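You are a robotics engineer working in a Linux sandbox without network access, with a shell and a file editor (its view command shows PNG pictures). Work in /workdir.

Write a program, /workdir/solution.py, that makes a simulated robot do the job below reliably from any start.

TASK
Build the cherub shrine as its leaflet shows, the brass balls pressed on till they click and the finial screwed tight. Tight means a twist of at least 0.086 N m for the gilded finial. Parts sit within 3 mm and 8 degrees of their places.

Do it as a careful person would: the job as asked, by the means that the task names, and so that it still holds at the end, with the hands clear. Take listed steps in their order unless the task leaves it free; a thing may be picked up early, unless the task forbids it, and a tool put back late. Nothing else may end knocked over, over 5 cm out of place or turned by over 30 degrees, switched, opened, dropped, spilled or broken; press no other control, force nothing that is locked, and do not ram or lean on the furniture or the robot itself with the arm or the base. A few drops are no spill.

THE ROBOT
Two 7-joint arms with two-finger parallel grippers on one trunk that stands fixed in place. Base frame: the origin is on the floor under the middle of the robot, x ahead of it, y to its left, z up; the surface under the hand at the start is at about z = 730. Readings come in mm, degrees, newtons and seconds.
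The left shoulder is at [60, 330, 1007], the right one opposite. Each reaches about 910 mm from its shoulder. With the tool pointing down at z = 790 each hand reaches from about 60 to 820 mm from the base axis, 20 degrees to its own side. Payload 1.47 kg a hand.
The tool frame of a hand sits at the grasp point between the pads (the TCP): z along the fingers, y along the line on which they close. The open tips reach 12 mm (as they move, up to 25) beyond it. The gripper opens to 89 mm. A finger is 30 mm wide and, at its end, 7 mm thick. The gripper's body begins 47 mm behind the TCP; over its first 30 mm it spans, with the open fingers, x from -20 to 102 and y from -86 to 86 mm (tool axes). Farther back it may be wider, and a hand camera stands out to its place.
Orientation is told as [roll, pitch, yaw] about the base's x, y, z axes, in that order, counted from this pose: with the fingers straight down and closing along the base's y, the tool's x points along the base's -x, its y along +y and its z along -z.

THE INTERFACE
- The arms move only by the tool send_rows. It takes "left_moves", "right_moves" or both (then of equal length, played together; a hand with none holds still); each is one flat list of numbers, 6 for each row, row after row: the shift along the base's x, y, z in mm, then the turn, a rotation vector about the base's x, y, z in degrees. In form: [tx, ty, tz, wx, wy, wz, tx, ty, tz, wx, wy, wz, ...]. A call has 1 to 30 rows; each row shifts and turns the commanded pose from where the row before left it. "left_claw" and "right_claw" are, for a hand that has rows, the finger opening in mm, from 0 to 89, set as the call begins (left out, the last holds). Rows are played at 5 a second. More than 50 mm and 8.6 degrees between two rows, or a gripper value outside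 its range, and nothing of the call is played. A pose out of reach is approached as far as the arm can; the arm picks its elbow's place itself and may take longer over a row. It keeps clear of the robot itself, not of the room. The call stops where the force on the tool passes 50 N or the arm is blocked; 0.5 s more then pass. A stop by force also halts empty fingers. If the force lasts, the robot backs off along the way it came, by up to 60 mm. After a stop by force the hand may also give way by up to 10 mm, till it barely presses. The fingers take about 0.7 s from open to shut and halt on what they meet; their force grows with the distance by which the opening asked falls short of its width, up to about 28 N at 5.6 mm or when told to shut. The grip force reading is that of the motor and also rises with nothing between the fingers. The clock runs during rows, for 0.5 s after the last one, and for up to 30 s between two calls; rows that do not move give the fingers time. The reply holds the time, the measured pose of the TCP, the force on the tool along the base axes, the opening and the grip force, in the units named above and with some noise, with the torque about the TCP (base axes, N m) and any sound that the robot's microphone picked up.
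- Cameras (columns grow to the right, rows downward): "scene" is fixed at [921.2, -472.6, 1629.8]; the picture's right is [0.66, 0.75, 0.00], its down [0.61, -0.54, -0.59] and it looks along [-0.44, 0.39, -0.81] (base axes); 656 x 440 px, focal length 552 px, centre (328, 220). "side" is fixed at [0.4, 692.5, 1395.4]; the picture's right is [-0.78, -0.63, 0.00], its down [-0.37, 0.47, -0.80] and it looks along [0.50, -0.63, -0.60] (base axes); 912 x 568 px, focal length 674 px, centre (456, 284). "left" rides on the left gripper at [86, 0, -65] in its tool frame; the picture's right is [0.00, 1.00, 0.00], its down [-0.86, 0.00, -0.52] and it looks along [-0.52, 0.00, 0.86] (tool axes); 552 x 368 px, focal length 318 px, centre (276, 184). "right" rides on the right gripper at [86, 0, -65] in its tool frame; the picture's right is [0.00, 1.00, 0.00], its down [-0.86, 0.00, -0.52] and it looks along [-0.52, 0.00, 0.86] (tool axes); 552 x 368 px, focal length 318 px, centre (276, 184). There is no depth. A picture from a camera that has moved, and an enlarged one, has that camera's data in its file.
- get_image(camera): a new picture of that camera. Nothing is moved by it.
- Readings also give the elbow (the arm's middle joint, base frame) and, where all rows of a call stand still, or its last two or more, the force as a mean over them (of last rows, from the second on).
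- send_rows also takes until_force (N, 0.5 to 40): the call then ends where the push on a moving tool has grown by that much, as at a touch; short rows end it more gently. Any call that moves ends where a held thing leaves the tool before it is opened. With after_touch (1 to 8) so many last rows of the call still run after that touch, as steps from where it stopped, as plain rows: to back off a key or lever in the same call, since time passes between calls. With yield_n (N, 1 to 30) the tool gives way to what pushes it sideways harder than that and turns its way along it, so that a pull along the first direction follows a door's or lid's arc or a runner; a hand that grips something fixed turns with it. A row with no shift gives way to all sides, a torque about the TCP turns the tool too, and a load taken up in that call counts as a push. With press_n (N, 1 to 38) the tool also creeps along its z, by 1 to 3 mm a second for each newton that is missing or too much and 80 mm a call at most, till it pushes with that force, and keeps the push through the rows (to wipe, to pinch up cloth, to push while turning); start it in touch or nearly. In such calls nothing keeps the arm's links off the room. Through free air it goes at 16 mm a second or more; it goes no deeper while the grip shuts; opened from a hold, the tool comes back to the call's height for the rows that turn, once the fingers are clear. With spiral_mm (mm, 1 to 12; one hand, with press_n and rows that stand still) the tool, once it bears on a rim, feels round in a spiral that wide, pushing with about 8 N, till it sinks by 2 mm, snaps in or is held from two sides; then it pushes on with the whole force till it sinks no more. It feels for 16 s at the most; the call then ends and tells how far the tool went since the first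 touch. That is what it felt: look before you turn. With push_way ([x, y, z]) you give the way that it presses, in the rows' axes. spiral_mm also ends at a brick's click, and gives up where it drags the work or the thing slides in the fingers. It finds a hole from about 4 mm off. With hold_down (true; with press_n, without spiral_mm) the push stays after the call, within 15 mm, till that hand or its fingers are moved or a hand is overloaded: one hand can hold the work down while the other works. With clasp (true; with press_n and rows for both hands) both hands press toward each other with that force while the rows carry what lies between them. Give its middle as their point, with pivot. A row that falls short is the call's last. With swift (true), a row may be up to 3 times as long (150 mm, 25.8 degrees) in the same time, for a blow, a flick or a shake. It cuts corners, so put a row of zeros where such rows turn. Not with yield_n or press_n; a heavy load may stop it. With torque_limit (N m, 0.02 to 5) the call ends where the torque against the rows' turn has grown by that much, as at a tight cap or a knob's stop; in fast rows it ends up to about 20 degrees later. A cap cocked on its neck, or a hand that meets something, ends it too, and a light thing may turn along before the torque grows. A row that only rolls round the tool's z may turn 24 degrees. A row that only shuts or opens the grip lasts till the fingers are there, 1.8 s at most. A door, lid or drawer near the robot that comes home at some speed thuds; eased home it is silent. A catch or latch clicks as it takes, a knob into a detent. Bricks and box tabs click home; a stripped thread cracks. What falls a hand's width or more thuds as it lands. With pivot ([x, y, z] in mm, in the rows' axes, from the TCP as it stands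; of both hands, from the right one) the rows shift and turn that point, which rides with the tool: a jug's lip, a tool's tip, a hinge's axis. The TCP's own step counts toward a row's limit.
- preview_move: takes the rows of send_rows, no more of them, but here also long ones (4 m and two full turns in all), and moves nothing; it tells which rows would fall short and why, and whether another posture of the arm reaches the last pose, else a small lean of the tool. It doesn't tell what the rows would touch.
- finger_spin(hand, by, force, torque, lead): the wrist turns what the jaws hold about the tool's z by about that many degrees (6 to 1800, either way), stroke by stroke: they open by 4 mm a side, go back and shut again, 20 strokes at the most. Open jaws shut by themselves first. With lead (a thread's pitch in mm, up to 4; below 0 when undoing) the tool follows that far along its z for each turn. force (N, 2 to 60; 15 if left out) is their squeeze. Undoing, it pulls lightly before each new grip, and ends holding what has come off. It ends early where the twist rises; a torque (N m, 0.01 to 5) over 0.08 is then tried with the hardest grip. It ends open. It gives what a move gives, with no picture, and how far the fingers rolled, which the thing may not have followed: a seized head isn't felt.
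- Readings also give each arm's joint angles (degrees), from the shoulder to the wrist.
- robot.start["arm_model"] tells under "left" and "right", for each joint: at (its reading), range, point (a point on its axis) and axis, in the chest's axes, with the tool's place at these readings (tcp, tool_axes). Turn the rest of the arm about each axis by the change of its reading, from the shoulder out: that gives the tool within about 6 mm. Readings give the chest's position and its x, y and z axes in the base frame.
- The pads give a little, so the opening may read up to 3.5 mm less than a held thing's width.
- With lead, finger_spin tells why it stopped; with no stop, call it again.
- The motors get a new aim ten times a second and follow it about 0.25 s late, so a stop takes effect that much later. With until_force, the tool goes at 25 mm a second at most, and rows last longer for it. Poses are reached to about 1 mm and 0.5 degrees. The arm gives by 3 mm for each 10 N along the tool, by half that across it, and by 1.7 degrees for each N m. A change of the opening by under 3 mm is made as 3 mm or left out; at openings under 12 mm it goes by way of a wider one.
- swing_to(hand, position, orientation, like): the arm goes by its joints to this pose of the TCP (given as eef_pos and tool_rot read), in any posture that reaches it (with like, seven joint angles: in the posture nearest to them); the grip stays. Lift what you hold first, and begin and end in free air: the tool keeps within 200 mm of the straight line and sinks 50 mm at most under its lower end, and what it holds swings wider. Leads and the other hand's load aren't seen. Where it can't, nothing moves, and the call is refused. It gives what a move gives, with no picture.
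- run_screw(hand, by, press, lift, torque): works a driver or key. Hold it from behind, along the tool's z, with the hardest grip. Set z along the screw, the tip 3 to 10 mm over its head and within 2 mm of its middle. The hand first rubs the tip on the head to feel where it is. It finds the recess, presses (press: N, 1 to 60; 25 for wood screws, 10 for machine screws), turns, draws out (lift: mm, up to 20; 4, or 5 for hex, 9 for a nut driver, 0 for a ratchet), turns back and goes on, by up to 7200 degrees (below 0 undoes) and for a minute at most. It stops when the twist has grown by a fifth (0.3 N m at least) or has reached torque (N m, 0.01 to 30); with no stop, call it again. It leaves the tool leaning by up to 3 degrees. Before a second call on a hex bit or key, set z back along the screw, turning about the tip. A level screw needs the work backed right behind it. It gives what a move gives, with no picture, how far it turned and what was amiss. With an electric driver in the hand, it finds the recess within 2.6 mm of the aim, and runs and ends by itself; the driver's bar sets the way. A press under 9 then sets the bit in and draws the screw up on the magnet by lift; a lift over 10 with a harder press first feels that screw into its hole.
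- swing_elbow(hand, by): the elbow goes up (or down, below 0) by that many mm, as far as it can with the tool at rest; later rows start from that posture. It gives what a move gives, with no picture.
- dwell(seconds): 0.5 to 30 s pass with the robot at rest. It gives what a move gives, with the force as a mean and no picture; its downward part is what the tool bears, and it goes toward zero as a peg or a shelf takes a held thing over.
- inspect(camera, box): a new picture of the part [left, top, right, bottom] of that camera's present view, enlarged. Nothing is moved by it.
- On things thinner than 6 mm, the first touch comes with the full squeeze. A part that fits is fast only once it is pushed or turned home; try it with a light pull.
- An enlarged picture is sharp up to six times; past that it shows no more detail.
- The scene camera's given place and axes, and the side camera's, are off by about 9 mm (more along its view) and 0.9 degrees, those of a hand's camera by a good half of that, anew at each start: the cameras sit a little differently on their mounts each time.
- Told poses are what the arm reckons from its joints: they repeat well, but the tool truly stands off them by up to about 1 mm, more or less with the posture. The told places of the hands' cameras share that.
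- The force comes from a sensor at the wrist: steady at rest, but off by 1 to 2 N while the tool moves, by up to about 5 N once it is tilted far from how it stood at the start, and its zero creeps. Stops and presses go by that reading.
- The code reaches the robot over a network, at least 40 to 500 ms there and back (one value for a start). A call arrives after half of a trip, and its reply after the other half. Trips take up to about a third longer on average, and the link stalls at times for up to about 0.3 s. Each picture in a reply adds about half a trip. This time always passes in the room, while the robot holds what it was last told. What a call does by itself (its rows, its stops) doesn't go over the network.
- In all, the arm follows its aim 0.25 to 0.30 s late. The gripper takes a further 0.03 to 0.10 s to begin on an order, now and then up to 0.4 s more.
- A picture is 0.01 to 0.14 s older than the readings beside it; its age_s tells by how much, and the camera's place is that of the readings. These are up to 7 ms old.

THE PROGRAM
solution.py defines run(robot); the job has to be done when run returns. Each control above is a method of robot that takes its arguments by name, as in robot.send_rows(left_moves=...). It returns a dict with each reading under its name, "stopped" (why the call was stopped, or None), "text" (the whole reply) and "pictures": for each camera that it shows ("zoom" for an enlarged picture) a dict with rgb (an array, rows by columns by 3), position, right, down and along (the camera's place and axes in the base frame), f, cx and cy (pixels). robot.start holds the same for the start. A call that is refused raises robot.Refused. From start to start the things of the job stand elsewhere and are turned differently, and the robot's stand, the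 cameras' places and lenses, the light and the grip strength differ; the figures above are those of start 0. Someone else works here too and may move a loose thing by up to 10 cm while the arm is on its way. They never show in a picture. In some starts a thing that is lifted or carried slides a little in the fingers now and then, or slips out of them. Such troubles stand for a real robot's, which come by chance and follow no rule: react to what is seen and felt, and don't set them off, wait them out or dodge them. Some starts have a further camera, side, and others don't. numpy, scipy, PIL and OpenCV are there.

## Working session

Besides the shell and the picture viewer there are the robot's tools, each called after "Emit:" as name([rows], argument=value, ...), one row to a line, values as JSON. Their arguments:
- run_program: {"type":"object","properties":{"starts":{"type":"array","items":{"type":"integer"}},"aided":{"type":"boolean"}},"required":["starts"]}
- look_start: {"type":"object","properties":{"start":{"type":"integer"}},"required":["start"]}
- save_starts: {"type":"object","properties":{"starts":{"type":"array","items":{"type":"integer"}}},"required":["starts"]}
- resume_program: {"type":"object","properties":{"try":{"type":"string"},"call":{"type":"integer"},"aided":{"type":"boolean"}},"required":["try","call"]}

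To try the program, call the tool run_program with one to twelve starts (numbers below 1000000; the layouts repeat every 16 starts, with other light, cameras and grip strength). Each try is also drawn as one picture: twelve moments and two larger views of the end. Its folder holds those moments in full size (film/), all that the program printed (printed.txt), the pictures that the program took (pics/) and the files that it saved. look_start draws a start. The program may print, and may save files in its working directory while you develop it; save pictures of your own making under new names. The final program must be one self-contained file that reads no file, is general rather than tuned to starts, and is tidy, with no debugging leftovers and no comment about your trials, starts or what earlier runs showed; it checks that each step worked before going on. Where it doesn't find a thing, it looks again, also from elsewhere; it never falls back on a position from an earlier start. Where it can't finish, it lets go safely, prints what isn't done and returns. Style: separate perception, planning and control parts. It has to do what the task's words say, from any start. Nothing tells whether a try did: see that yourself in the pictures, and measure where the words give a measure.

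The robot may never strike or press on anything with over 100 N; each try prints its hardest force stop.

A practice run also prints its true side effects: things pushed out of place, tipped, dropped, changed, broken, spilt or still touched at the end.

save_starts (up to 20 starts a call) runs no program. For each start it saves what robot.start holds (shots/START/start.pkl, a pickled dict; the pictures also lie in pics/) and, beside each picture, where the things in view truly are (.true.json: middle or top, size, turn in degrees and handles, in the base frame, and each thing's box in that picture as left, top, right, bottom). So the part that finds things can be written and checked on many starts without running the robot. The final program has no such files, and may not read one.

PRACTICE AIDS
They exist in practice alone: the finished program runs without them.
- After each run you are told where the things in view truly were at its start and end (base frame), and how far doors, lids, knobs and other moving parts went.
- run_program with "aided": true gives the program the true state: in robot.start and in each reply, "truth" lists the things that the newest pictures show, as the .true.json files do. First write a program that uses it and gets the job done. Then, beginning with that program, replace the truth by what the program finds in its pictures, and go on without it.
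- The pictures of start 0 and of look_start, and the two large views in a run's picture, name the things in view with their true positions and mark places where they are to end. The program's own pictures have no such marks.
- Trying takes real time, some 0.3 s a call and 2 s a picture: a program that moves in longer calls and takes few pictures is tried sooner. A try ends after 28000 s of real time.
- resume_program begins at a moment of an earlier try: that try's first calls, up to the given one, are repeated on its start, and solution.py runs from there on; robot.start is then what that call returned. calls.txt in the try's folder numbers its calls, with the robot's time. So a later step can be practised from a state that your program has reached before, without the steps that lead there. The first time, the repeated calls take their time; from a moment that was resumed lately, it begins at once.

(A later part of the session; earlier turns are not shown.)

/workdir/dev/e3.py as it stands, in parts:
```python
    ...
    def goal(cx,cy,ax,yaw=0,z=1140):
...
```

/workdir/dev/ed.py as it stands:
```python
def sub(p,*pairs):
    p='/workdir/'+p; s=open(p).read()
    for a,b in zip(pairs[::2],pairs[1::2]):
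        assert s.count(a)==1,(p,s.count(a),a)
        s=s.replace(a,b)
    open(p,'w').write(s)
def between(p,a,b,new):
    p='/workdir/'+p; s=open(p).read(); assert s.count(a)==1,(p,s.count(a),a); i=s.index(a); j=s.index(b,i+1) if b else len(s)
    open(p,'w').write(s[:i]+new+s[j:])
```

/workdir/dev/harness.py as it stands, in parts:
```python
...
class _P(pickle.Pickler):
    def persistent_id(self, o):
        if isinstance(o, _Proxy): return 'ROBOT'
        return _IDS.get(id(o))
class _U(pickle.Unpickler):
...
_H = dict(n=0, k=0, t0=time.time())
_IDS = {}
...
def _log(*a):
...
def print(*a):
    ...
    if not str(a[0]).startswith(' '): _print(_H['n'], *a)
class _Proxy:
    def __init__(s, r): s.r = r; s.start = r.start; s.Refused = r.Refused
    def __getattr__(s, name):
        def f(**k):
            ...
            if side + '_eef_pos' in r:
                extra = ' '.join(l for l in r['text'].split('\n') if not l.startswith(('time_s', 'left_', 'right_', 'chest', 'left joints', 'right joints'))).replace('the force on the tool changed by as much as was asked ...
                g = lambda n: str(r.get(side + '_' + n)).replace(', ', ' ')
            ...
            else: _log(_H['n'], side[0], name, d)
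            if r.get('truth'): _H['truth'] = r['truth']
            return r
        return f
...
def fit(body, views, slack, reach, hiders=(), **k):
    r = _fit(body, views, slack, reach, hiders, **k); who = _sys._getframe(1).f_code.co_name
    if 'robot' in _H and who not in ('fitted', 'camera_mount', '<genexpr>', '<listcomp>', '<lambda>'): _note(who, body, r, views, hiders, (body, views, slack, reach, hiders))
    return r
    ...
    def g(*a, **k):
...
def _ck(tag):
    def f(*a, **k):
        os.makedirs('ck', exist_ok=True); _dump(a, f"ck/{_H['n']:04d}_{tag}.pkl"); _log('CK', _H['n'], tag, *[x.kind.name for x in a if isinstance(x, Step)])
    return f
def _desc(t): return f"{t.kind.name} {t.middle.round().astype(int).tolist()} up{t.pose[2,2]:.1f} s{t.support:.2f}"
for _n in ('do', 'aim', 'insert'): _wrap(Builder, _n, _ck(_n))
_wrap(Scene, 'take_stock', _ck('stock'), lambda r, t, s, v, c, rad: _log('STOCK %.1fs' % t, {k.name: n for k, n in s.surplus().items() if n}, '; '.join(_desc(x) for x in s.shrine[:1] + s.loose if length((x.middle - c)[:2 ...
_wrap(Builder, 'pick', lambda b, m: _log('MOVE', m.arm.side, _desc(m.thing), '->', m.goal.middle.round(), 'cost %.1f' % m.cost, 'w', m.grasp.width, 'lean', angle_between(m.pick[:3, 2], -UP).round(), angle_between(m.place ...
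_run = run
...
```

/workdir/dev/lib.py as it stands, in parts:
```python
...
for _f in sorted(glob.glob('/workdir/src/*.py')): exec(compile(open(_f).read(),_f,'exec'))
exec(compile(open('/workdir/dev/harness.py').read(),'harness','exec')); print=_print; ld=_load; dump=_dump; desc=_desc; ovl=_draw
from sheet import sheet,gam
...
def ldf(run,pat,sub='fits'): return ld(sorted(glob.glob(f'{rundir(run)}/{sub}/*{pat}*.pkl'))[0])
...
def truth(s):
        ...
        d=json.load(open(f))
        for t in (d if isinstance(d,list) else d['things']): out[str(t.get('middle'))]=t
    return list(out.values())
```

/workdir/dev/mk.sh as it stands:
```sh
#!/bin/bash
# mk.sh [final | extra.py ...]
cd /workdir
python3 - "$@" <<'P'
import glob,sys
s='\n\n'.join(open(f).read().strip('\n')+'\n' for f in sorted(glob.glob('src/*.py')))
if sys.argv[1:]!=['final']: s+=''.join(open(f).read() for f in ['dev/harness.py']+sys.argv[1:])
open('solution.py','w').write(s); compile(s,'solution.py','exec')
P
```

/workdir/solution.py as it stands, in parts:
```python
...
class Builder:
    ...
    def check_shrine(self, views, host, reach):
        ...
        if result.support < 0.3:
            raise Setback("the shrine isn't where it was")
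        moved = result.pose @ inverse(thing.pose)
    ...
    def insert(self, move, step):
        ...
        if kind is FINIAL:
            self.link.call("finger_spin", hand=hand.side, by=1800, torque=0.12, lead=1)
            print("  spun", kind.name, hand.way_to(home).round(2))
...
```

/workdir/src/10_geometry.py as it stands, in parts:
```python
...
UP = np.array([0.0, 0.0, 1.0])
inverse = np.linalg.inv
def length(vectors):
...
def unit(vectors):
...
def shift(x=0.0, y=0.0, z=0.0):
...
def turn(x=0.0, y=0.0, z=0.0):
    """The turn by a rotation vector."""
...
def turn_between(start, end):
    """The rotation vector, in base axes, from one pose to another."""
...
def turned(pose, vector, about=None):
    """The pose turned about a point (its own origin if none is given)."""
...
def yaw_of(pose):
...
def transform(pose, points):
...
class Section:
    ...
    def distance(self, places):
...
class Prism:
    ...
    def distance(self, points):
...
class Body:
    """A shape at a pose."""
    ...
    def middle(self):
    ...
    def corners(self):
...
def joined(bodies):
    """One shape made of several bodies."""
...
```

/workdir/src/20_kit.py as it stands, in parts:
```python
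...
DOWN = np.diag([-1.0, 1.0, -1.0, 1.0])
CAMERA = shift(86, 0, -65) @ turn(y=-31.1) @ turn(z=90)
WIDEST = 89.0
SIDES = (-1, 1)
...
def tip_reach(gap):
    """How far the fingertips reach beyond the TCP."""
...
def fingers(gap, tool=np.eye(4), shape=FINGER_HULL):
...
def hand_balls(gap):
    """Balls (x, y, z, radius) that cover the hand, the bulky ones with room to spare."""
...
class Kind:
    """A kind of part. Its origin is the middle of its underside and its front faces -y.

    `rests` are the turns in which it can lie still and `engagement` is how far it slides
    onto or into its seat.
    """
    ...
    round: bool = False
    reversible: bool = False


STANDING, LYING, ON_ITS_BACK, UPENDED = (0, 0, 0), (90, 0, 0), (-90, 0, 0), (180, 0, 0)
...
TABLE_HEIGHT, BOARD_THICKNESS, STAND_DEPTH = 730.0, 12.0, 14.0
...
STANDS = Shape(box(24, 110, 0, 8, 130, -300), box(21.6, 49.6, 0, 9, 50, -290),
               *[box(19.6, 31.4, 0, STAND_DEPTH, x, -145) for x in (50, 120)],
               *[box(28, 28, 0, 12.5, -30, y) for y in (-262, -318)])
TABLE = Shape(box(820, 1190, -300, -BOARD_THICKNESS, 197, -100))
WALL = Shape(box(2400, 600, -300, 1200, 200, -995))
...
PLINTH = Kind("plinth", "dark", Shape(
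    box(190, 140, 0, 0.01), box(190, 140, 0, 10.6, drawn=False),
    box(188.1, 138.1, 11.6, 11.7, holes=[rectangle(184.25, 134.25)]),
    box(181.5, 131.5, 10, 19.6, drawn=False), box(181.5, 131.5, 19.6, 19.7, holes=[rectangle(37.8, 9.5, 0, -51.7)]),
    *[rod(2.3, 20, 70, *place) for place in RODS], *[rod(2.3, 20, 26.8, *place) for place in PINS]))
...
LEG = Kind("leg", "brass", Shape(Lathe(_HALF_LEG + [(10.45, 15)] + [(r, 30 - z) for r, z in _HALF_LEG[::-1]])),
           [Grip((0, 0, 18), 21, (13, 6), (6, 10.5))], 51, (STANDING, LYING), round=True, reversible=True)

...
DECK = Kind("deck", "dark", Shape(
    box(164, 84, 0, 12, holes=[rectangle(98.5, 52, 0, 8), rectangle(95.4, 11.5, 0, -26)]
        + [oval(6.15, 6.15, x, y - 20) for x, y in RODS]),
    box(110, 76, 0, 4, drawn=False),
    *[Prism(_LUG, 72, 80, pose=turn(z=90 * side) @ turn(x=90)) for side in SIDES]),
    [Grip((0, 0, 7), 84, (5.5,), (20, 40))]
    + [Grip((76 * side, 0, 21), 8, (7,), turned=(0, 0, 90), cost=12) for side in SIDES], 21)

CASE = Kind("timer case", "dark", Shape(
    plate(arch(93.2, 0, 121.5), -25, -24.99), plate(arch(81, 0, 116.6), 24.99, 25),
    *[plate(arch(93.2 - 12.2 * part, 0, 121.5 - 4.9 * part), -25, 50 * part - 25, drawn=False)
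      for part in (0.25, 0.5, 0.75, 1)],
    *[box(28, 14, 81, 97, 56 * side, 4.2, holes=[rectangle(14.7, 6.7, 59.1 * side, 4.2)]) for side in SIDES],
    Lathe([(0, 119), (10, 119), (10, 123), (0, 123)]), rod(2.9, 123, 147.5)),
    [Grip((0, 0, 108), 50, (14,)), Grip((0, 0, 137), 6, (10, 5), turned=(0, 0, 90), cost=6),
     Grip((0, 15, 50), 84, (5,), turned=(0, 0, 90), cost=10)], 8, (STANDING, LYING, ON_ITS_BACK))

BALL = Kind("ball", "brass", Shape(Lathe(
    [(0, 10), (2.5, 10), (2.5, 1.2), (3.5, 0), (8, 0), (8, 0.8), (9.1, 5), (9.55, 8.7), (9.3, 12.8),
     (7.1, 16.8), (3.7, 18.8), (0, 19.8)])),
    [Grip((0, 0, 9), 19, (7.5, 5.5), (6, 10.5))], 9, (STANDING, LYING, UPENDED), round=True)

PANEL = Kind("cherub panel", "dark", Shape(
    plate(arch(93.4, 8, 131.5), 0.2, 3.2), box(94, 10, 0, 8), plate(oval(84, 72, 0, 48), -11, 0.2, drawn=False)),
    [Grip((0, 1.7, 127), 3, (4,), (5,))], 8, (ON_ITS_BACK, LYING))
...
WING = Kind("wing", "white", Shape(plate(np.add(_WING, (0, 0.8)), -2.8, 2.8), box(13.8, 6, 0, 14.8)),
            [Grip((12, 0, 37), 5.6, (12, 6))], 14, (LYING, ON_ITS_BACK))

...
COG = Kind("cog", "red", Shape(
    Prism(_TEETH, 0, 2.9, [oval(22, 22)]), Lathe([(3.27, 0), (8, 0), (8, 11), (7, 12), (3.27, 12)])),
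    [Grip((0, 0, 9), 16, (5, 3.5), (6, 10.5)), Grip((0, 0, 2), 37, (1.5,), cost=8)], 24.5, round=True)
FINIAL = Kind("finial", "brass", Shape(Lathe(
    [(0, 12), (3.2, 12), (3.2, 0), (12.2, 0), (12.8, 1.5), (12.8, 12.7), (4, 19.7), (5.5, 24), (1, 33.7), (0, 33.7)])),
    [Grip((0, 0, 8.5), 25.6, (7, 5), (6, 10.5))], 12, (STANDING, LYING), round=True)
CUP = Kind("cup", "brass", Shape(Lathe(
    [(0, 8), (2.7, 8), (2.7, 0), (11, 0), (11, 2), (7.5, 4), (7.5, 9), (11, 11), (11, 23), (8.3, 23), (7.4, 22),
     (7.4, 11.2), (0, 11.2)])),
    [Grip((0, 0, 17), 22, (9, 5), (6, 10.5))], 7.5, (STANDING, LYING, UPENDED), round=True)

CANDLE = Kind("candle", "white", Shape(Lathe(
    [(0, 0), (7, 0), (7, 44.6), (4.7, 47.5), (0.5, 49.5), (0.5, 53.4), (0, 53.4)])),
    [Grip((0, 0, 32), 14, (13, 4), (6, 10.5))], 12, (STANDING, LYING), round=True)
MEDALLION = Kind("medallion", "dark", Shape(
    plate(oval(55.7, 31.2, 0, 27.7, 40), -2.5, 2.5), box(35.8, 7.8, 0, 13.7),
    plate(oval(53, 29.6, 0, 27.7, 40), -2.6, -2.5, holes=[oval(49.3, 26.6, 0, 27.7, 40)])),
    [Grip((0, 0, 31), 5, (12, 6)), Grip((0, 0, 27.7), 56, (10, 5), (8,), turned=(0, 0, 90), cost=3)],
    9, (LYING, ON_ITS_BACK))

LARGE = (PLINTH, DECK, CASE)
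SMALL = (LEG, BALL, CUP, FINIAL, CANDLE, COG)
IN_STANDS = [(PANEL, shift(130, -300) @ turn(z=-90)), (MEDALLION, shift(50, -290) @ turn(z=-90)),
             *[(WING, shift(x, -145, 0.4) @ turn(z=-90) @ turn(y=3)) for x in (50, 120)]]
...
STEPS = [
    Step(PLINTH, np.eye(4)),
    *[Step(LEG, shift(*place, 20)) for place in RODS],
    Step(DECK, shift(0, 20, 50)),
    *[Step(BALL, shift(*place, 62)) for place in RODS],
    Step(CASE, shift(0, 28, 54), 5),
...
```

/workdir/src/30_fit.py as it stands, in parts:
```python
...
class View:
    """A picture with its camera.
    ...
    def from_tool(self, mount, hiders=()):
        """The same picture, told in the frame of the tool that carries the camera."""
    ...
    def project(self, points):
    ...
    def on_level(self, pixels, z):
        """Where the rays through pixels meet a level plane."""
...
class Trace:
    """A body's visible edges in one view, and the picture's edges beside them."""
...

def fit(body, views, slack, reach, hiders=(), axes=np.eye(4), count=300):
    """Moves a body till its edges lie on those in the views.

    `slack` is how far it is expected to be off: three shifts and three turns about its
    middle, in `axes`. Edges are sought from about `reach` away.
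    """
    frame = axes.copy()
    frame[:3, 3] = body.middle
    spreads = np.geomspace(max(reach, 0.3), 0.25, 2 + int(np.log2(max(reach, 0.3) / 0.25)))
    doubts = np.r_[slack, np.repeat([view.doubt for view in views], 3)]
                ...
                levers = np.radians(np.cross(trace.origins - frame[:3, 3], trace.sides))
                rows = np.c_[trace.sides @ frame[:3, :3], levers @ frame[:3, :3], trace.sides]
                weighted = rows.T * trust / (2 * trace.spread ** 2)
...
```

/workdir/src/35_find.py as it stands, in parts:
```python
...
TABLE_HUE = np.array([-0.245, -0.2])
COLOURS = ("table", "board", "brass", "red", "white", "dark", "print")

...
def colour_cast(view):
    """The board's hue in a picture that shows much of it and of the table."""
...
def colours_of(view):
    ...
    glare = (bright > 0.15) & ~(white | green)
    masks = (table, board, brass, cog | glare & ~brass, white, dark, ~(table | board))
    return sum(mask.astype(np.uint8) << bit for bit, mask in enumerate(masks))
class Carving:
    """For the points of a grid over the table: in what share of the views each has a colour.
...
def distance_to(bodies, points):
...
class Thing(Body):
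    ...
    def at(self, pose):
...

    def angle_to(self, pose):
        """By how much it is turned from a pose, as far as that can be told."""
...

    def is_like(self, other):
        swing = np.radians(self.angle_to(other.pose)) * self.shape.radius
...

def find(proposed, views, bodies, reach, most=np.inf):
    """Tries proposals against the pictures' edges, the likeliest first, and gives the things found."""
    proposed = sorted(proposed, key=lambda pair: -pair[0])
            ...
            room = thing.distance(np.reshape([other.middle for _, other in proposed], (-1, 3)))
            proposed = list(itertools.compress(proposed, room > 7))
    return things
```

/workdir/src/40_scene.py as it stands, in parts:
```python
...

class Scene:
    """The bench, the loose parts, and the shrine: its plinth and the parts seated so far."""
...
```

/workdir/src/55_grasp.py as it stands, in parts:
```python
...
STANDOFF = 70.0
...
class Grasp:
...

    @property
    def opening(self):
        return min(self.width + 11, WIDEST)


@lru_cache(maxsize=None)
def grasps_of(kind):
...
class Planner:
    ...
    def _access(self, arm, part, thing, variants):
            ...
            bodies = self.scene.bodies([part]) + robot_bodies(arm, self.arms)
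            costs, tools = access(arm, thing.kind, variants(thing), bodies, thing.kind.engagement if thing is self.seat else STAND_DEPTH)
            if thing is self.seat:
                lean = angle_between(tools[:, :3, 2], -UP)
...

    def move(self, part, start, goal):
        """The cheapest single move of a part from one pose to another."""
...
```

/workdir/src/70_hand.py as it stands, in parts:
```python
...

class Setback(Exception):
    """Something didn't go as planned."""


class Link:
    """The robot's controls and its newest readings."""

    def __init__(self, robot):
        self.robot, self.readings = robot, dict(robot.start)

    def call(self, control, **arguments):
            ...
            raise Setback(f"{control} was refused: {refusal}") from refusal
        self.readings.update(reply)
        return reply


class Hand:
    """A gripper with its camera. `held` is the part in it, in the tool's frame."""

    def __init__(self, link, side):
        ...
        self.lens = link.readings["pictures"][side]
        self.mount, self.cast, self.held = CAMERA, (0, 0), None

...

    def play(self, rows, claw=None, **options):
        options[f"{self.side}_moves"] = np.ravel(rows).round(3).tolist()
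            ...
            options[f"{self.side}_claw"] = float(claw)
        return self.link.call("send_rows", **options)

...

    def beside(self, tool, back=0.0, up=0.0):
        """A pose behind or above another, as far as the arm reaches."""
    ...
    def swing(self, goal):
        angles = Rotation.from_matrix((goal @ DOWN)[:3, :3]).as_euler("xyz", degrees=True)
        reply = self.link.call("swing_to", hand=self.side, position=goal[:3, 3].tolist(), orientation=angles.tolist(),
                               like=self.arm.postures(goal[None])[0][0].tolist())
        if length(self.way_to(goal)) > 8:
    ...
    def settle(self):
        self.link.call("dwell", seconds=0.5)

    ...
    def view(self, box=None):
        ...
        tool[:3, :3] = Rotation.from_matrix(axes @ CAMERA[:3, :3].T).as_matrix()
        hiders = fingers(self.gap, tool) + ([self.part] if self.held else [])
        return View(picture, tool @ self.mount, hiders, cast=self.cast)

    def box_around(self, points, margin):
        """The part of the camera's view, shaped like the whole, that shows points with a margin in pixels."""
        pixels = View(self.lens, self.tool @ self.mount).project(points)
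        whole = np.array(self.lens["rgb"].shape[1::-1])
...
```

View /tmp/s.png

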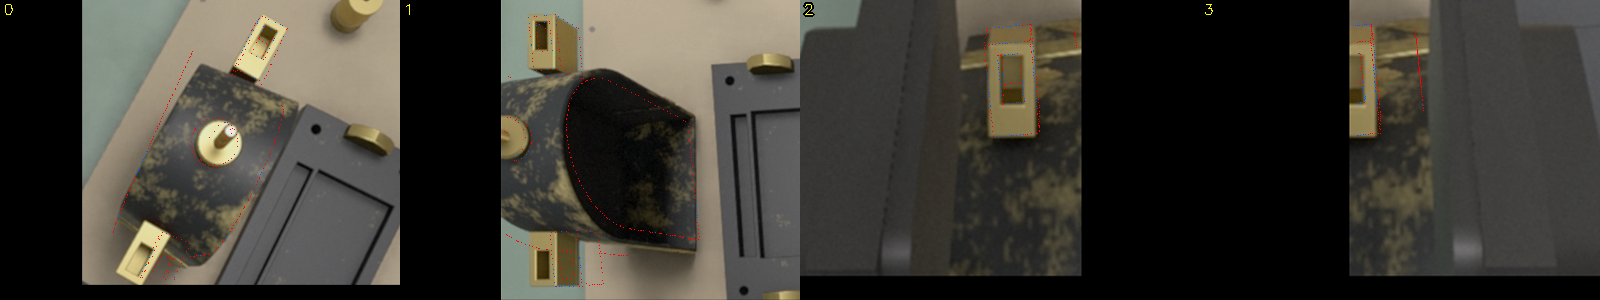

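```bash
cd /workdir/dev; cp -r ../src /tmp/src_v1; python3 - <<'E'
from ed import *
sub('src/35_find.py','"white", "dark", "print")','"white", "dark", "gilded", "print")',
"white, dark, ~(table | board))","white, dark, dark | brass | glare, ~(table | board))",
'''    def is_like(self, other):''','''    def reversed(self):
        """The same thing the other way round, in which it is most easily mistaken."""
        axis = self.pose[:3, 0] if self.kind.round and abs(self.pose[2, 2]) > 0.9 else UP
        return self.at(turned(self.pose, 180 * axis, self.middle))

    def is_like(self, other):''',
'''def find(proposed, views, bodies, reach, most=np.inf):
    """Tries proposals against the pictures' edges, the likeliest first, and gives the things found."""''',
'''def find(proposed, views, bodies, reach, most=np.inf, rejected=None):
    """Tries proposals against the pictures' edges, the likeliest first, and gives the things found.

    What the edges don't bear out is added to `rejected`.
    """''',
'''            proposed = list(itertools.compress(proposed, room > 7))
''','''            proposed = list(itertools.compress(proposed, room > 7))
        elif rejected is not None:
            rejected.append(first)
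''')
sub('src/30_fit.py','hiders=(), axes=np.eye(4), count=300):','hiders=(), pivot=None, count=300):',
'''three shifts and three turns about its
    middle, in `axes`. Edges''','''three shifts and three turns about its
    middle or a `pivot`. Edges''',
'''    frame = axes.copy()
    frame[:3, 3] = body.middle
''','''    frame = shift(*(body.middle if pivot is None else pivot))
''','np.c_[trace.sides @ frame[:3, :3], levers @ frame[:3, :3], trace.sides]','np.c_[trace.sides, levers, trace.sides]')
open('/workdir/src/30_fit.py','a').write('''

def firmness(body, view, hiders, point):
    """How well a view fixes a standing body's place near a point: the length of edge for the worst direction."""
    trace = Trace(body, view, hiders, 200)
    points = transform(body.pose, trace.points)
    sides = unit(np.cross(trace.ways @ body.pose[:3, :3].T, points - view.eye))
    rows = np.c_[sides[:, :2], np.cross(points - point, sides)[:, 2] / 30]
    return np.linalg.eigvalsh(rows.T @ rows)[0] * trace.spacing
''')
sub('src/20_kit.py','CASE = Kind("timer case", "dark"','CASE = Kind("timer case", "gilded"',
'''    `rests` are the turns in which it can lie still and `engagement` is how far it slides
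    onto or into its seat.''','''    `rests` are the turns in which it can lie still, `engagement` is how far it slides
    onto or into its seat, and `play` is how closely it has to be brought over that.''',
'''    reversible: bool = False
''','''    reversible: bool = False
    play: float = 0.5
''',
'51, (STANDING, LYING), round=True, reversible=True)','50, (STANDING, LYING), round=True, reversible=True, play=0.7)',
'for side in SIDES], 21)','for side in SIDES], 20, play=0.9)',
'8, (STANDING, LYING, ON_ITS_BACK))','8, (STANDING, LYING, ON_ITS_BACK), play=0.6)',
'9, (STANDING, LYING, UPENDED), round=True)','8, (STANDING, LYING, UPENDED), round=True, play=0.7)',
'14, (LYING, ON_ITS_BACK))','14, (LYING, ON_ITS_BACK), play=0.35)',
'7.5, (STANDING, LYING, UPENDED)','7, (STANDING, LYING, UPENDED)')
between('src/40_scene.py','class Scene:',None,'''def fit_held(held, view, gap, reach):
    """A part's pose between the fingers, from a view in the tool's frame."""
    pads = (tip_reach(gap) - 5) * UP
    lean = 2.0 if held.kind is CASE else 0.3
    return fit(held, [view], [reach, 0.3, 0.06, lean, reach, lean], reach, pivot=pads, count=400)


class Scene:
    """The bench, the loose parts, and the shrine: its plinth and the parts seated so far.

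    `doubts` are places where something was seen but not recognised.
    """

    def __init__(self, board, leaflet):
        self.board, self.leaflet = board, leaflet
        self.table, self.stands, self.wall = (Body(shape, board.pose) for shape in (TABLE, STANDS, WALL))
        self.loose, self.shrine, self.doubts = [], [], []

    def bodies(self, without=()):
        bodies = (self.table, self.board, self.stands, self.wall, self.leaflet, *self.shrine, *self.loose)
        return [body for body in bodies if body not in without]

    def hiders(self, without=()):
        return self.bodies((self.table, self.wall, *without))

    def seat(self, step):
        """The step's part as it is to sit on the shrine."""
        host = step.host if step.host < len(self.shrine) else 0
        return Thing(step.kind.shape, self.shrine[host].pose @ inverse(STEPS[host].seat) @ step.seat, step.kind)

    def sunk(self, thing):
        """How far a part has to be lifted before it is free to move sideways."""
        seats = [self.seat(step) for step in STEPS[len(self.shrine):] if step.kind is thing.kind]
        at_seat = any(length((seat.middle - thing.middle)[:2]) < 10 for seat in seats)
        return thing.kind.engagement if at_seat else STAND_DEPTH

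    def surplus(self, held=()):
        """For each kind, how many more of it are known than the steps to come need."""
        counts = Counter(thing.kind for thing in (*self.loose, *held))
        counts.subtract(step.kind for step in STEPS[len(self.shrine):])
        return counts

    def move_host(self, host, pose):
        """Gives a part of the shrine a new pose and takes along what it carries."""
        motion = pose @ inverse(self.shrine[host].pose)
        self.shrine = [part.at(motion @ part.pose) if host in (0, number, STEPS[number].host) else part
                       for number, part in enumerate(self.shrine)]

    def follow_host(self, host, views, reaches):
        """Fits a part of the shrine anew and tells whether it is there."""
        thing = self.shrine[host]
        fits = [fit(thing, views, [reach, reach, 0, 0, 0, reach / 2], reach, self.hiders([thing]), count=500)
                for reach in reaches]
        best = max(fits, key=lambda result: result.support)
        if best.support > 0.3:
            self.move_host(host, best.pose)
        return best.support > 0.3

    def find_shrine(self, views):
        """Finds the shrine again after it has been moved and tells whether that worked."""
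        plinth = self.shrine[0]
        whole = Kind("shrine", "gilded", joined([part.at(inverse(plinth.pose) @ part.pose) for part in self.shrine]))
        carving = Carving(views, [self.leaflet, *self.loose], plinth.middle[:2] - 260, plinth.middle[:2] + 260, 4)
        proposed = proposals(carving, whole, LEVELS[1:], lambda points: length(points - plinth.middle) < 150,
                             yaw_of(plinth.pose) + np.arange(-48, 49, 6), least=0.2)
        proposed.append((0.4, Thing(whole.shape, plinth.pose, whole)))
        found = find(proposed, views, self.hiders(self.shrine), 5, most=1)
        if found:
            self.move_host(0, found[0].pose)
        return bool(found)

    def is_gone(self, thing, views):
        hiders = self.hiders([thing])
        _, result = recognise([thing], best_views(thing, views, hiders, 3), hiders, 2)
        return result.extent > 4 * thing.shape.radius and result.support < 0.22

    def take_stock(self, views, centre, radius):
        """Within a radius of a point: forgets the loose parts that are gone and finds those not yet known."""
        def within(points):
            return length((points - centre)[..., :2]) < radius

        def allowed(points):
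            return (within(points) & (distance_to(floors, points - 2 * UP) < 4) & (self.wall.distance(points) > 40)
                    & (distance_to(self.hiders([self.stands]), points + 4 * UP) > -2.5))

        self.loose = [thing for thing in self.loose if not (within(thing.middle) and self.is_gone(thing, views))]
        self.doubts = [doubt for doubt in self.doubts if not within(doubt.middle)]
        for kind, pose in IN_STANDS:
            guess = Thing(kind.shape, self.board.pose @ pose, kind)
            if within(guess.middle) and self.surplus()[kind] < 0 and not any(map(guess.is_like, self.loose)):
                self.loose += find([(0.38, guess)], views, self.hiders(), 4)
        floors = [self.table, self.board, *[part for part in self.shrine if part.kind in FLOORS]]
        levels = LEVELS + tuple(part.pose[2, 3] + height for part in floors[2:] for height in FLOORS[part.kind])
        low, high = self.table.bounds
        low, high = np.maximum(low - 80, centre - radius - 120)[:2], np.minimum(high + 80, centre + radius + 120)[:2]
        for kinds, cell, turns in ((LARGE, 4, 10), (SMALL, 2, 20)):
            surplus = self.surplus()
            kinds = [kind for kind in kinds if surplus[kind] < 0 or kind.colour == "brass" and kind in surplus]
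            carving = Carving(views, [self.leaflet, *self.shrine, *self.loose], low, high, cell)
            proposed = [pair for kind in kinds
                        for pair in proposals(carving, kind, levels, allowed, range(0, 360, turns))]
            self.loose += find(proposed, views, self.hiders(), 1.25 * cell, rejected=self.doubts)
        plinths = [thing for thing in self.loose if thing.kind is PLINTH]
        if plinths:
            self.shrine = [max(plinths, key=lambda thing: thing.support)]
            self.loose = [thing for thing in self.loose if thing not in plinths]
''')
sub('src/20_kit.py','''LARGE = (PLINTH, DECK, CASE)
SMALL = (LEG, BALL, CUP, FINIAL, CANDLE, COG)
''','''LARGE = (PLINTH, DECK, CASE, PANEL)
SMALL = (LEG, BALL, CUP, FINIAL, CANDLE, COG, WING, MEDALLION)
FLOORS = {PLINTH: (20,), DECK: (4, 12)}
''')
# planner: sunk from the scene, a part already in a hand
sub('src/55_grasp.py','''            costs, tools = access(arm, thing.kind, variants(thing), bodies, thing.kind.engagement if thing is self.seat else STAND_DEPTH)
''','''            costs, tools = access(arm, thing.kind, variants(thing), bodies, self.scene.sunk(thing))
''','''    def move(self, part, start, goal):''','''    def holding(self, holder, part, grasp):
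        """Takes note that an arm holds a part already."""
        for arm in self.arms:
            costs = [0 if arm is holder and other is grasp else np.inf for other in grasps_of(part.kind)]
            self._known[arm, part, equivalents] = np.array(costs), [None] * len(costs)

    def move(self, part, start, goal):''')
open('/workdir/src/58_route.py','a').write('''

def vantages(arm, above, load, bodies):
    """Poses beside the one above a seat, in free air, the nearest first."""
    ahead = turn(z=yaw_of(above))
    offsets = sorted(itertools.product(range(-135, 136, 45), range(-135, 136, 45), (0, 40, 100)), key=length)
    tools = np.array([shift(*transform(ahead, offset)) @ above for offset in offsets])
    postures, spare = arm.postures(tools)
    usable = (spare > 3) & (abs(postures - postures[0]).max(1) < 60) & (room_at(arm, postures, load, bodies) > 15)
    usable[0] = True
    return tools[usable]
''')
between('src/70_hand.py','class Setback','class Link','''class Setback(Exception):
    """Something didn't go as planned. `lost` is a thing that has to be found again."""

    def __init__(self, message, lost=None):
        super().__init__(message)
        self.lost = lost


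''')
sub('src/70_hand.py','''`held` is the part in it, in the tool's frame."""''','''`held` is the part in it, in the tool's frame, and `grasp` how it is held."""''',
'self.mount, self.cast, self.held = CAMERA, (0, 0), None','self.mount, self.cast, self.held, self.grasp = CAMERA, (0, 0), None, None',
'''    def play(self, rows, claw=None, **options):''','''    def _move(self, control, **arguments):
        reply = self.link.call(control, **arguments)
        if self.held and ("left the tool" in (reply["stopped"] or "") or self.gap < 0.4 * self.grasp.width):
            part, self.held = self.part, None
            raise Setback(f"the {part.kind.name} slipped out of the fingers", part)
        return reply

    def play(self, rows, claw=None, **options):''',
'return self.link.call("send_rows", **options)','return self._move("send_rows", **options)',
'''reply = self.link.call("swing_to", hand=self.side, position=goal[:3, 3].tolist(), orientation=angles.tolist(),
                               like=''','''reply = self._move("swing_to", hand=self.side, position=goal[:3, 3].tolist(), orientation=angles.tolist(),
                           like=''',
'self.link.call("dwell", seconds=0.5)','self._move("dwell", seconds=0.5)',
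'''    def beside(self, tool''','''    def align(self, tool):
        """Goes to a pose again and again till the held part's foot is within its play of it."""
        foot = self.held.foot
        for _ in range(7):
            self.slide(tool, pace=6)
            if length((transform(tool, foot) - transform(self.tool, foot))[:, :2]).max() < self.held.kind.play:
                break

    def lower(self, depth, force):
        """Goes straight down, slowly where it begins and ends, and stops at a touch."""
        count = int(min(depth, 12 + (depth - 12) / 3)) + 1
        from_end = np.minimum(np.arange(count), np.arange(count)[::-1])
        sizes = np.clip(from_end - 4, 1, 4)
        return self.play(np.outer(sizes / sizes.sum(), (0, 0, -depth, 0, 0, 0)), until_force=force)

    def ease(self, free_force):
        """Gives way till the hand bears no more than it did in free air."""
        for _ in range(2):
            push = self.reading("force") - free_force
            if length(push) > 4:
                self.play([[*push * COMPLIANCE, 0, 0, 0]])

    def let_go(self):
        self.held = None
        self.set_gap(self.grasp.opening)
        self.back_off()

    def beside(self, tool''',
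'''        return View(picture, tool @ self.mount, hiders, cast=self.cast)
''','''        return View(picture, tool @ self.mount, hiders, cast=self.cast)

    def close_up(self, points, margin=25):
        return self.view(self.box_around(points, margin))
''',
'''        hiders = fingers(self.gap, tool) + ([self.part] if self.held else [])
''','''        return self.view_at(tool, picture)

    def view_at(self, tool, picture):
        hiders = fingers(self.gap, tool) + ([self.held.at(tool @ self.held.pose)] if self.held else [])
''',
'''

class Setback''','''
COMPLIANCE = np.array([0.15, 0.15, 0.28])


class Setback''')
sub('src/35_find.py','''    def angle_to(self, pose):''','''    @property
    def foot(self):
        """The corners of its underside."""
        return self.corners[self.shape.corners[:, 2] < 0.1]

    def angle_to(self, pose):''')
E
cat > ../src/75_look.py <<'E'
# ---------------------------------------------------------------------------
# Control: getting about and looking for things
# ---------------------------------------------------------------------------

QUARTERS = [(left, top, left + 288, top + 192) for top in (0, 176) for left in (0, 264)]
ROUND_THE_BOARD = [(-110, 120), (-110, 360), (130, 360), (110, 120),
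                   (110, -120), (110, -330), (-110, -330), (-110, -120)]
ROUND_THE_TABLE = [(0, -240), (-100, -480), (130, -480), (200, -220), (0, 0), (-150, 0),
                   (200, 0), (200, 240), (0, 240), (0, 420)]


class Workplace:
    """The two hands and what they know of the scene. One hand works at a time while the other rests."""

    def __init__(self, robot):
        link = Link(robot)
        self.hands = {hand.arm: hand for hand in (Hand(link, "left"), Hand(link, "right"))}
        self.scene = None

    def obstacles(self, hand):
        return self.scene.bodies() + robot_bodies(hand.arm, self.hands)

    def travel(self, hand, goal):
        load = load_balls(hand.gap, hand.held)
        poses = route(hand.arm, hand.reading("joint angles"), goal, load, self.obstacles(hand))
        if poses is None:
            raise Setback(f"the {hand.side} arm has no clear way")
        for pose in poses:
            hand.swing(pose)

    def park(self, hand):
        if length(hand.way_to(hand.arm.rest)) > 10:
            self.travel(hand, hand.arm.rest)

    def go(self, hand, goal):
        for other in self.hands.values():
            if other is not hand:
                self.park(other)
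        if length(hand.way_to(goal)) > 2:
            self.travel(hand, goal)
            hand.settle()

    def get_ready(self):
        """Calibrates the cameras on the fingers and finds the bench."""
        ahead, down = [], []
        for hand in self.hands.values():
            hand.swing(shift(400, 170 * hand.arm.outward, 1180) @ DOWN @ turn(y=-40))
        for hand in self.hands.values():
            shots = []
            for gap, box in ((60, (96, 128, 456, 368)), (25, (141, 188, 411, 368))):
                hand.set_gap(gap)
                shots.append((hand.view(box), hand.gap))
            hand.mount = camera_mount(shots)
            ahead.append(hand.view())
        for x, y, z in ((330, 170, 1180), (380, 260, 1230), (300, 120, 1250)):
            for hand in self.hands.values():
                hand.slide(shift(x, y * hand.arm.outward, z) @ DOWN, claw=15)
                hand.settle()
                down.append(hand.view())
                hand.cast = down[-1].cast = colour_cast(down[-1])
            self.scene = find_bench(down, ahead)
            if self.scene:
                return
        raise Setback("the board and the leaflet aren't in sight")

    def look_at(self, point, distance, earlier=(), boxes=(None,)):
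        options = {hand: viewpoint(arm, hand.reading("joint angles"), point, distance, hand_balls(WIDEST),
                                   self.obstacles(hand), earlier) for arm, hand in self.hands.items() if not hand.held}
        hand = min(options, key=lambda hand: options[hand][0] + 3 * (length(hand.way_to(hand.arm.rest)) < 10))
        cost, tool = options[hand]
        if np.isinf(cost):
            return []
        self.go(hand, tool)
        return [hand.view(box) for box in boxes]

    def look_round(self, point, distance, count=3):
        """Views of a point from different sides."""
        views = []
        for _ in range(count):
            views += self.look_at(point, distance, [view.eye for view in views])
        return views

    def survey(self, stations):
        views = []
        for station in stations:
            views += self.look_at(transform(self.scene.board.pose, (*station, 0)), 400, boxes=QUARTERS)
        for view in views:
            view.doubt = 0.6
        self.scene.take_stock(views, self.scene.board.middle, 800)

    def search(self, thing, radius):
        """Forgets a thing and looks closely at what lies round its place."""
        if thing in self.scene.loose:
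            self.scene.loose.remove(thing)
        centre = np.r_[thing.middle[:2], LEVELS[1] + 0.5 * thing.shape.radius]
        self.scene.take_stock(self.look_round(centre, 170 + 0.8 * radius + 1.5 * thing.shape.radius), centre, radius)

    def surplus(self):
        return self.scene.surplus([hand.held for hand in self.hands.values() if hand.held])

    def review(self):
        """While parts are missing, looks closely at what may have been mistaken or passed over."""
        visited = []
        while -self.surplus() and len(visited) < 7:
            surplus = self.surplus()
            colours = {kind.colour for kind in -surplus}
            large = any(kind in LARGE for kind in -surplus)
            suspects = sorted((thing for thing in self.scene.loose if surplus[thing.kind] > 0),
                              key=lambda thing: thing.support)
            suspects[2:2] = [doubt for doubt in self.scene.doubts
                             if doubt.kind.colour in colours or large and doubt.kind in LARGE][:3]
            suspects = [thing for thing in suspects if all(length(thing.middle - place) > 25 for place in visited)]
            if not suspects:
                break
            visited.append(suspects[0].middle)
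            self.search(suspects[0], 50)

    def find_again(self, thing):
        """Finds a thing that has been moved or dropped."""
        if thing.kind is not PLINTH:
            self.search(thing, 170)
            self.review()
        elif not any(self.scene.find_shrine(self.look_round(thing.middle, distance)) for distance in (400, 480)):
            raise Setback("the shrine is nowhere to be seen", thing)

    def hunt(self, kind):
        """Goes over the table till a part of a kind is known."""
        for stations in (ROUND_THE_BOARD, ROUND_THE_TABLE):
            self.survey(stations)
            self.review()
            if not -self.surplus():
                break
        if not any(thing.kind is kind for thing in (*self.scene.loose, *self.scene.shrine[:1])):
            raise Setback(f"no {kind.name} is to be seen")
E
cat > ../src/80_job.py <<'E'
# ---------------------------------------------------------------------------
# Control: taking and seating the parts, and the job as a whole
# ---------------------------------------------------------------------------

HOVER = 3.0
TIGHTENING = 0.115
HARDEST_PRESS = 42.0
MOST_SETBACKS = 10


class Builder(Workplace):
    """Carries out the leaflet's steps."""

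    def pick(self, hand, move):
        thing, scene, name = move.thing, self.scene, move.thing.kind.name
        self.go(hand, hand.beside(move.pick, back=STANDOFF))
        hand.set_gap(move.grasp.opening)
        view, hiders = hand.close_up(thing.corners), scene.hiders([thing])
        seen, result = recognise([thing], [view], hiders, 2)
        if seen.support < 0.3:
            raise Setback(f"the {name} isn't where it was", thing)
        other, rival = recognise([seen.reversed()], [view], hiders, 2)
        if rival.support > result.support + 0.08 and thing.kind in (BALL, CUP, CANDLE, DECK):
            scene.loose[scene.loose.index(thing)] = other
            raise Setback(f"the {name} lies the other way round")
        tool = min(equivalents(seen) @ move.grasp.tool, key=lambda tool: length(turn_between(tool, move.pick)))
        hand.slide(hand.beside(tool, back=50))
        hand.slide(hand.beside(tool, back=30), tool @ shift(z=-10), tool, pace=4, until_force=6)
        if length(hand.way_to(tool)[:3]) > 3:
            raise Setback(f"the fingers met something above the {name}", thing)
        hand.set_gap(0)
        if not max(move.grasp.width - 4, 1) < hand.gap < move.grasp.width + 2.5:
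            raise Setback(f"the fingers missed the {name}", thing)
        off = (inverse(hand.tool) @ tool)[:3, 3] * (1, 0, 1)
        hand.held, hand.grasp = seen.at(shift(*off) @ inverse(move.grasp.tool)), move.grasp
        scene.loose.remove(thing)
        self.lift(hand, scene.sunk(seen))

    def lift(self, hand, sunk):
        tool = hand.tool
        hand.slide(shift(z=sunk + 3) @ tool, hand.beside(tool, up=sunk + LIFT), pace=7)

    def check_hold(self, hand):
        """Measures how the part sits between the fingers."""
        view = hand.close_up(hand.part.corners).from_tool(hand.mount, fingers(hand.gap))
        steady, slid = (fit_held(hand.held, view, hand.gap, reach) for reach in (1, 5))
        best = slid if slid.support > steady.support + 0.02 else steady
        if best.support > 0.25:
            hand.held = hand.held.at(best.pose)

    def set_down(self, hand, move):
        self.go(hand, hand.beside(move.place, up=STAND_DEPTH + LIFT))
        self.check_hold(hand)
        tool = tool_for(hand.held, move.goal.at(move.place @ inverse(move.grasp.tool)), move.place)
        hand.slide(shift(z=6) @ tool)
        hand.lower(9, 2.5)
        self.scene.loose.append(move.goal)
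        hand.let_go()

    def vantage(self, hand, above, step):
        """A pose that shows the shrine well, and the foot of a dark part against the bright board."""
        scene, rated = self.scene, []
        hosts = [scene.shrine[number] for number in {0, step.host} if not STEPS[number].kind.round]
        for tool in vantages(hand.arm, above, load_balls(hand.gap, hand.held), self.obstacles(hand)):
            view = hand.view_at(tool, hand.lens)
            merit = min(firmness(host, view, scene.hiders([host]), above[:3, 3]) / 15 for host in hosts)
            if step.kind in (PANEL, MEDALLION):
                foot = transform(tool, hand.held.foot)
                backdrop = view.on_level(view.project(foot[length(foot - view.eye).argsort()[:2]]), LEVELS[1] + 20)
                merit = min(merit, 0.5 + scene.shrine[0].distance(backdrop).min() / 20)
            if merit >= 1:
                return tool
            rated.append((merit, tool))
        return max(rated, key=lambda pair: pair[0])[1]

    def aim(self, hand, step, near):
        """Measures the part and its seat, and brings the one close above the other."""
        scene, kind = self.scene, step.kind
        self.go(hand, self.vantage(hand, hand.beside(near, up=kind.engagement + LIFT), step))
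        views = [hand.view()]
        if not scene.follow_host(0, views, (1, 4)):
            raise Setback("the shrine isn't where it was", scene.shrine[0])
        self.check_hold(hand)
        if step.host:
            views.append(hand.close_up(scene.seat(step).foot + kind.engagement * UP, 40))
            scene.follow_host(step.host, views, (1, 3))
        home = tool_for(hand.held, scene.seat(step), near)
        if length(hand.way_to(hand.beside(home, up=kind.engagement + LIFT))[:3]) > 20:
            self.travel(hand, hand.beside(home, up=kind.engagement + LIFT))
        hand.slide(shift(z=kind.engagement + 9) @ home, pace=8)
        hand.settle()
        close = hand.close_up(np.r_[hand.part.foot, scene.seat(step).foot + kind.engagement * UP], 30)
        close.doubt = 0
        hand.held = hand.held.at(fit_held(hand.held, close.from_tool(hand.mount, fingers(hand.gap)), hand.gap, 0.3).pose)
        scene.follow_host(step.host, [*views, close], (0.6,))

    def insert(self, hand, step, near):
        """Lowers the part into its seat, trying a little to the side whenever it lands on the rim."""
        kind = step.kind
        home = tool_for(hand.held, self.scene.seat(step), near)
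        eye, foot = (hand.tool @ hand.mount)[:3, 3], hand.part.foot
        sight = foot[length(foot - eye).argmin()] - eye
        correction = np.zeros(2)
        for attempt in range(2 if kind in LARGE else 9):
            aside = 0.4 * np.sqrt(max(attempt - 1, 0)) * np.exp(2.4j * (attempt + self.setbacks))
            hand.align(shift(*correction + (aside.real, aside.imag), kind.engagement + HOVER) @ home)
            hand.lower(1.5 - hand.way_to(home)[2], 7 if kind.round else 3)
            height = -hand.way_to(home)[2]
            print("  peck", kind.name, attempt, hand.way_to(home).round(2))
            if height < {BALL: 4.5, FINIAL: 11}.get(kind, 2.5):
                return
            # The camera can't tell distances well, so a miss in height is a miss along its line of sight.
            correction = np.clip(height - kind.engagement, -1, 4) * sight[:2] / sight[2]
            hand.slide(shift(z=max(kind.engagement - height, 0) + HOVER) @ hand.tool, pace=3)
        raise Setback(f"the {kind.name} doesn't go into its seat")

    def press_on(self, hand, free_force):
        """Presses a ball harder and harder till it clicks."""
        for _ in range(10):
            push = (hand.reading("force") - free_force)[2]
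            if hand.link.heard or push > HARDEST_PRESS - 2:
                break
            hand.play([[0, 0, -min(3, (HARDEST_PRESS - push) * COMPLIANCE[2]) / 2, 0, 0, 0]] * 2)
        print("  pressed", hand.link.heard, push)

    def screw_on(self, hand):
        hand.held = None
        for _ in range(4):
            reply = hand.link.call("finger_spin", hand=hand.side, by=1440, torque=TIGHTENING, lead=1)
            print("  spun", reply["text"].replace("\n", " | "))
            if reply["stopped"]:
                break

    def check_seat(self, hand, step):
        """Looks at a part that has been let go in its seat and adds it to the shrine."""
        scene, seat = self.scene, self.scene.seat(step)
        views = [hand.close_up(seat.corners)]
        result = fit(seat, views, [1, 1, 0, 0, 0, 1], 1.5, scene.hiders())
        fit(seat, views, [1, 1, 2, 2, 2, 1], 2.5, scene.hiders())
        scene.shrine.append(seat.at(result.pose) if result.support > 0.4 else seat)

    def seat(self, hand, step, near):
        self.aim(hand, step, near)
        free_force = hand.reading("force")
        hand.link.heard.clear()
        self.insert(hand, step, near)
        if step.kind is BALL:
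            self.press_on(hand, free_force)
        hand.ease(free_force)
        if step.kind is FINIAL:
            self.screw_on(hand)
        hand.let_go()
        self.check_seat(hand, step)

    def do(self, step):
        """Brings a step's part into its seat, or one move nearer to it."""
        scene = self.scene
        holders = [hand for hand in self.hands.values() if hand.held]
        parts = [hand.part for hand in holders] or [thing for thing in scene.loose if thing.kind is step.kind]
        if not parts:
            return self.hunt(step.kind)
        planner = Planner(scene, list(self.hands), scene.seat(step))
        for hand in holders:
            planner.holding(hand.arm, parts[0], hand.grasp)
        move = planner.first_move(parts)
        if np.isinf(move.cost):
            raise Setback(f"there is no way to bring the {step.kind.name} to its seat", None if holders else parts[0])
        hand = self.hands[move.arm]
        if not holders:
            self.pick(hand, move)
        if move.goal is planner.seat:
            return self.seat(hand, step, move.place)
        return self.set_down(hand, move)

    def get_clear(self):
        """Takes a hand that is in among the things back into free air."""
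        for hand in self.hands.values():
            balls = carried_balls(hand.tool[None], load_balls(hand.gap, hand.held))
            if clearance(balls, self.scene.bodies(), MARGIN)[0] < 12:
                if hand.held:
                    self.lift(hand, 0)
                else:
                    hand.set_gap(min(hand.gap + 8, WIDEST))
                    hand.back_off()

    def build(self):
        setback, self.setbacks = None, 0
        while (done := len(self.scene.shrine)) < len(STEPS):
            try:
                if setback:
                    self.get_clear()
                if setback and setback.lost:
                    self.find_again(setback.lost)
                setback = None
                self.do(STEPS[done])
            except Setback as trouble:
                print(f"Step {done}: {trouble}.")
                setback, self.setbacks = trouble, self.setbacks + 1
                if self.setbacks > MOST_SETBACKS:
                    raise
            if len(self.scene.shrine) > done:
                self.setbacks = 0
        for hand in self.hands.values():
            self.park(hand)


def run(robot):
    builder = Builder(robot)
    builder.get_ready()
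    builder.build()
E
python3 - <<'E'
from ed import *
sub('src/70_hand.py','''    """The robot's controls and its newest readings."""''','''    """The robot's controls, its newest readings and the sounds that it has heard."""''',
'self.robot, self.readings = robot, dict(robot.start)','self.robot, self.readings, self.heard = robot, dict(robot.start), []',
'''        self.readings.update(reply)
''','''        self.readings.update(reply)
        if reply.get("heard"):
            self.heard.append(str(reply["heard"]))
''')
sub('dev/harness.py',"for _n in ('do', 'aim', 'insert')","for _n in ('do', 'seat', 'insert', 'screw_on')",
"lambda b, m: _log('MOVE'","lambda b, h, m: _log('MOVE'",
" + ' '.join(f' {a}={r[a]}' for a in r if 'sound' in a or 'heard' in a)","",
"            if r.get('truth'): _H['truth'] = r['truth']\n","            if name in ('get_image', 'inspect'): _track(r)\n",
"class _Proxy:\n    def __init__(s, r): s.r = r;","""def _track(r):
    for t in r.get('truth') or []:
        if 'middle' not in t: continue
        known = _H.setdefault('seen', {}).setdefault(t['name'], []); m = np.array(t['middle'])
        if all(length(m - k) > 8 for k in known):
            known.append(m); _log('  TRUE', t['name'], m, len(known))
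    _H['truth'] = r.get('truth')
class _Proxy:
    def __init__(s, r): _track(r.start); s.r = r;""",
"""who = _sys._getframe(1).f_code.co_name
    if 'robot' in _H and who not in ('fitted', 'camera_mount', '<genexpr>', '<listcomp>', '<lambda>')""","""who = _sys._getframe(1).f_code.co_name
    if 'robot' in _H and who not in ('fitted', 'camera_mount')""",
"(body, views, slack, reach, hiders))","(body, views, slack, reach, hiders, k, r))",
"        return _IDS.get(id(o))","        if isinstance(o, Grasp): return next(f'grasps_of({_IDS[id(k)]})[{grasps_of(k).index(o)}]' for k in {s.kind for s in STEPS} if any(o.width == g.width for g in k.grips) and o in grasps_of(k))\n        return _IDS.get(id(o))",
"; _log('CK', _H['n'], tag,","; _log('CK', _H['n'], tag,")
E
python3 --version; cat ../shots/0/pics/000_scene.true.json | head -c 400; cat > /tmp/x.py <<'E'
from lib import *
for R in ('008_start14','008_start1'):
    sc,V,c,r=ldf(R,'stock','ck'); sc.doubts=[]; t=time.time(); sc.take_stock(V,c,r); print(time.time()-t,{k.name:n for k,n in sc.surplus().items() if n},[desc(d) for d in sc.doubts])
E
python3 - < /tmp/x.py
```

```text
Python 3.13.15
{"time_s": 0.0, "things": [{"name": "black plinth", "centre": [530.0, -47.0, 777.0], "size": [190.0, 140.0, 70.0], "yaw": -27.0, "tilt": 0, "foot_top_z": [742.0, 812.0], "box": [319, 195, 415, 299]}, {"name": "turned leg", "centre": [350.0, -2.0, 757.0], "size": [21.0, 21.0, 30.0], "yaw": -106.0, "tilt": 0, "foot_top_z": [742.0, 772.0], "box": [318, 171, 328, 188]}, {"name": "turned leg", "centre"17.198466300964355 {} ['timer case [275, 143, 804] up1.0 s1.00', 'timer case [279, -185, 804] up1.0 s1.00', 'timer case [279, -21, 804] up1.0 s1.00', 'timer case [559, 283, 767] up0.0 s1.00']
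13.281952857971191 {} ['timer case [280, 154, 804] up1.0 s1.00', 'timer case [276, -198, 804] up1.0 s1.00', 'timer case [276, -22, 804] up1.0 s1.00', 'timer case [280, 82, 804] up1.0 s1.00', 'candle [906, 544, 757] up1.0 s1.00', 'candle [872, 546, 757] up1.0 s1.00', 'candle [704, 238, 757] up1.0 s1.00']
```

```bash
cd /workdir/dev; python3 - <<'E'
from ed import *
sub('dev/harness.py',"if 'middle' not in t: continue","if 'centre' not in t: continue","m = np.array(t['middle'])","m = np.array(t['centre'])","_log('  TRUE', t['name'], m, len(known))","_log('  TRUE', t['name'], m, t.get('yaw'), t.get('tilt'), len(known))")
sub('dev/lib.py',"t.get('middle')","t.get('centre')")
sub('src/40_scene.py','''        plinths = [thing''','''        self.doubts = [doubt for doubt in self.doubts if self.table.distance(doubt.middle[None] - 200 * UP)[0] < -40]
        plinths = [thing''')
E
./mk.sh
```

```text
(no output)
```

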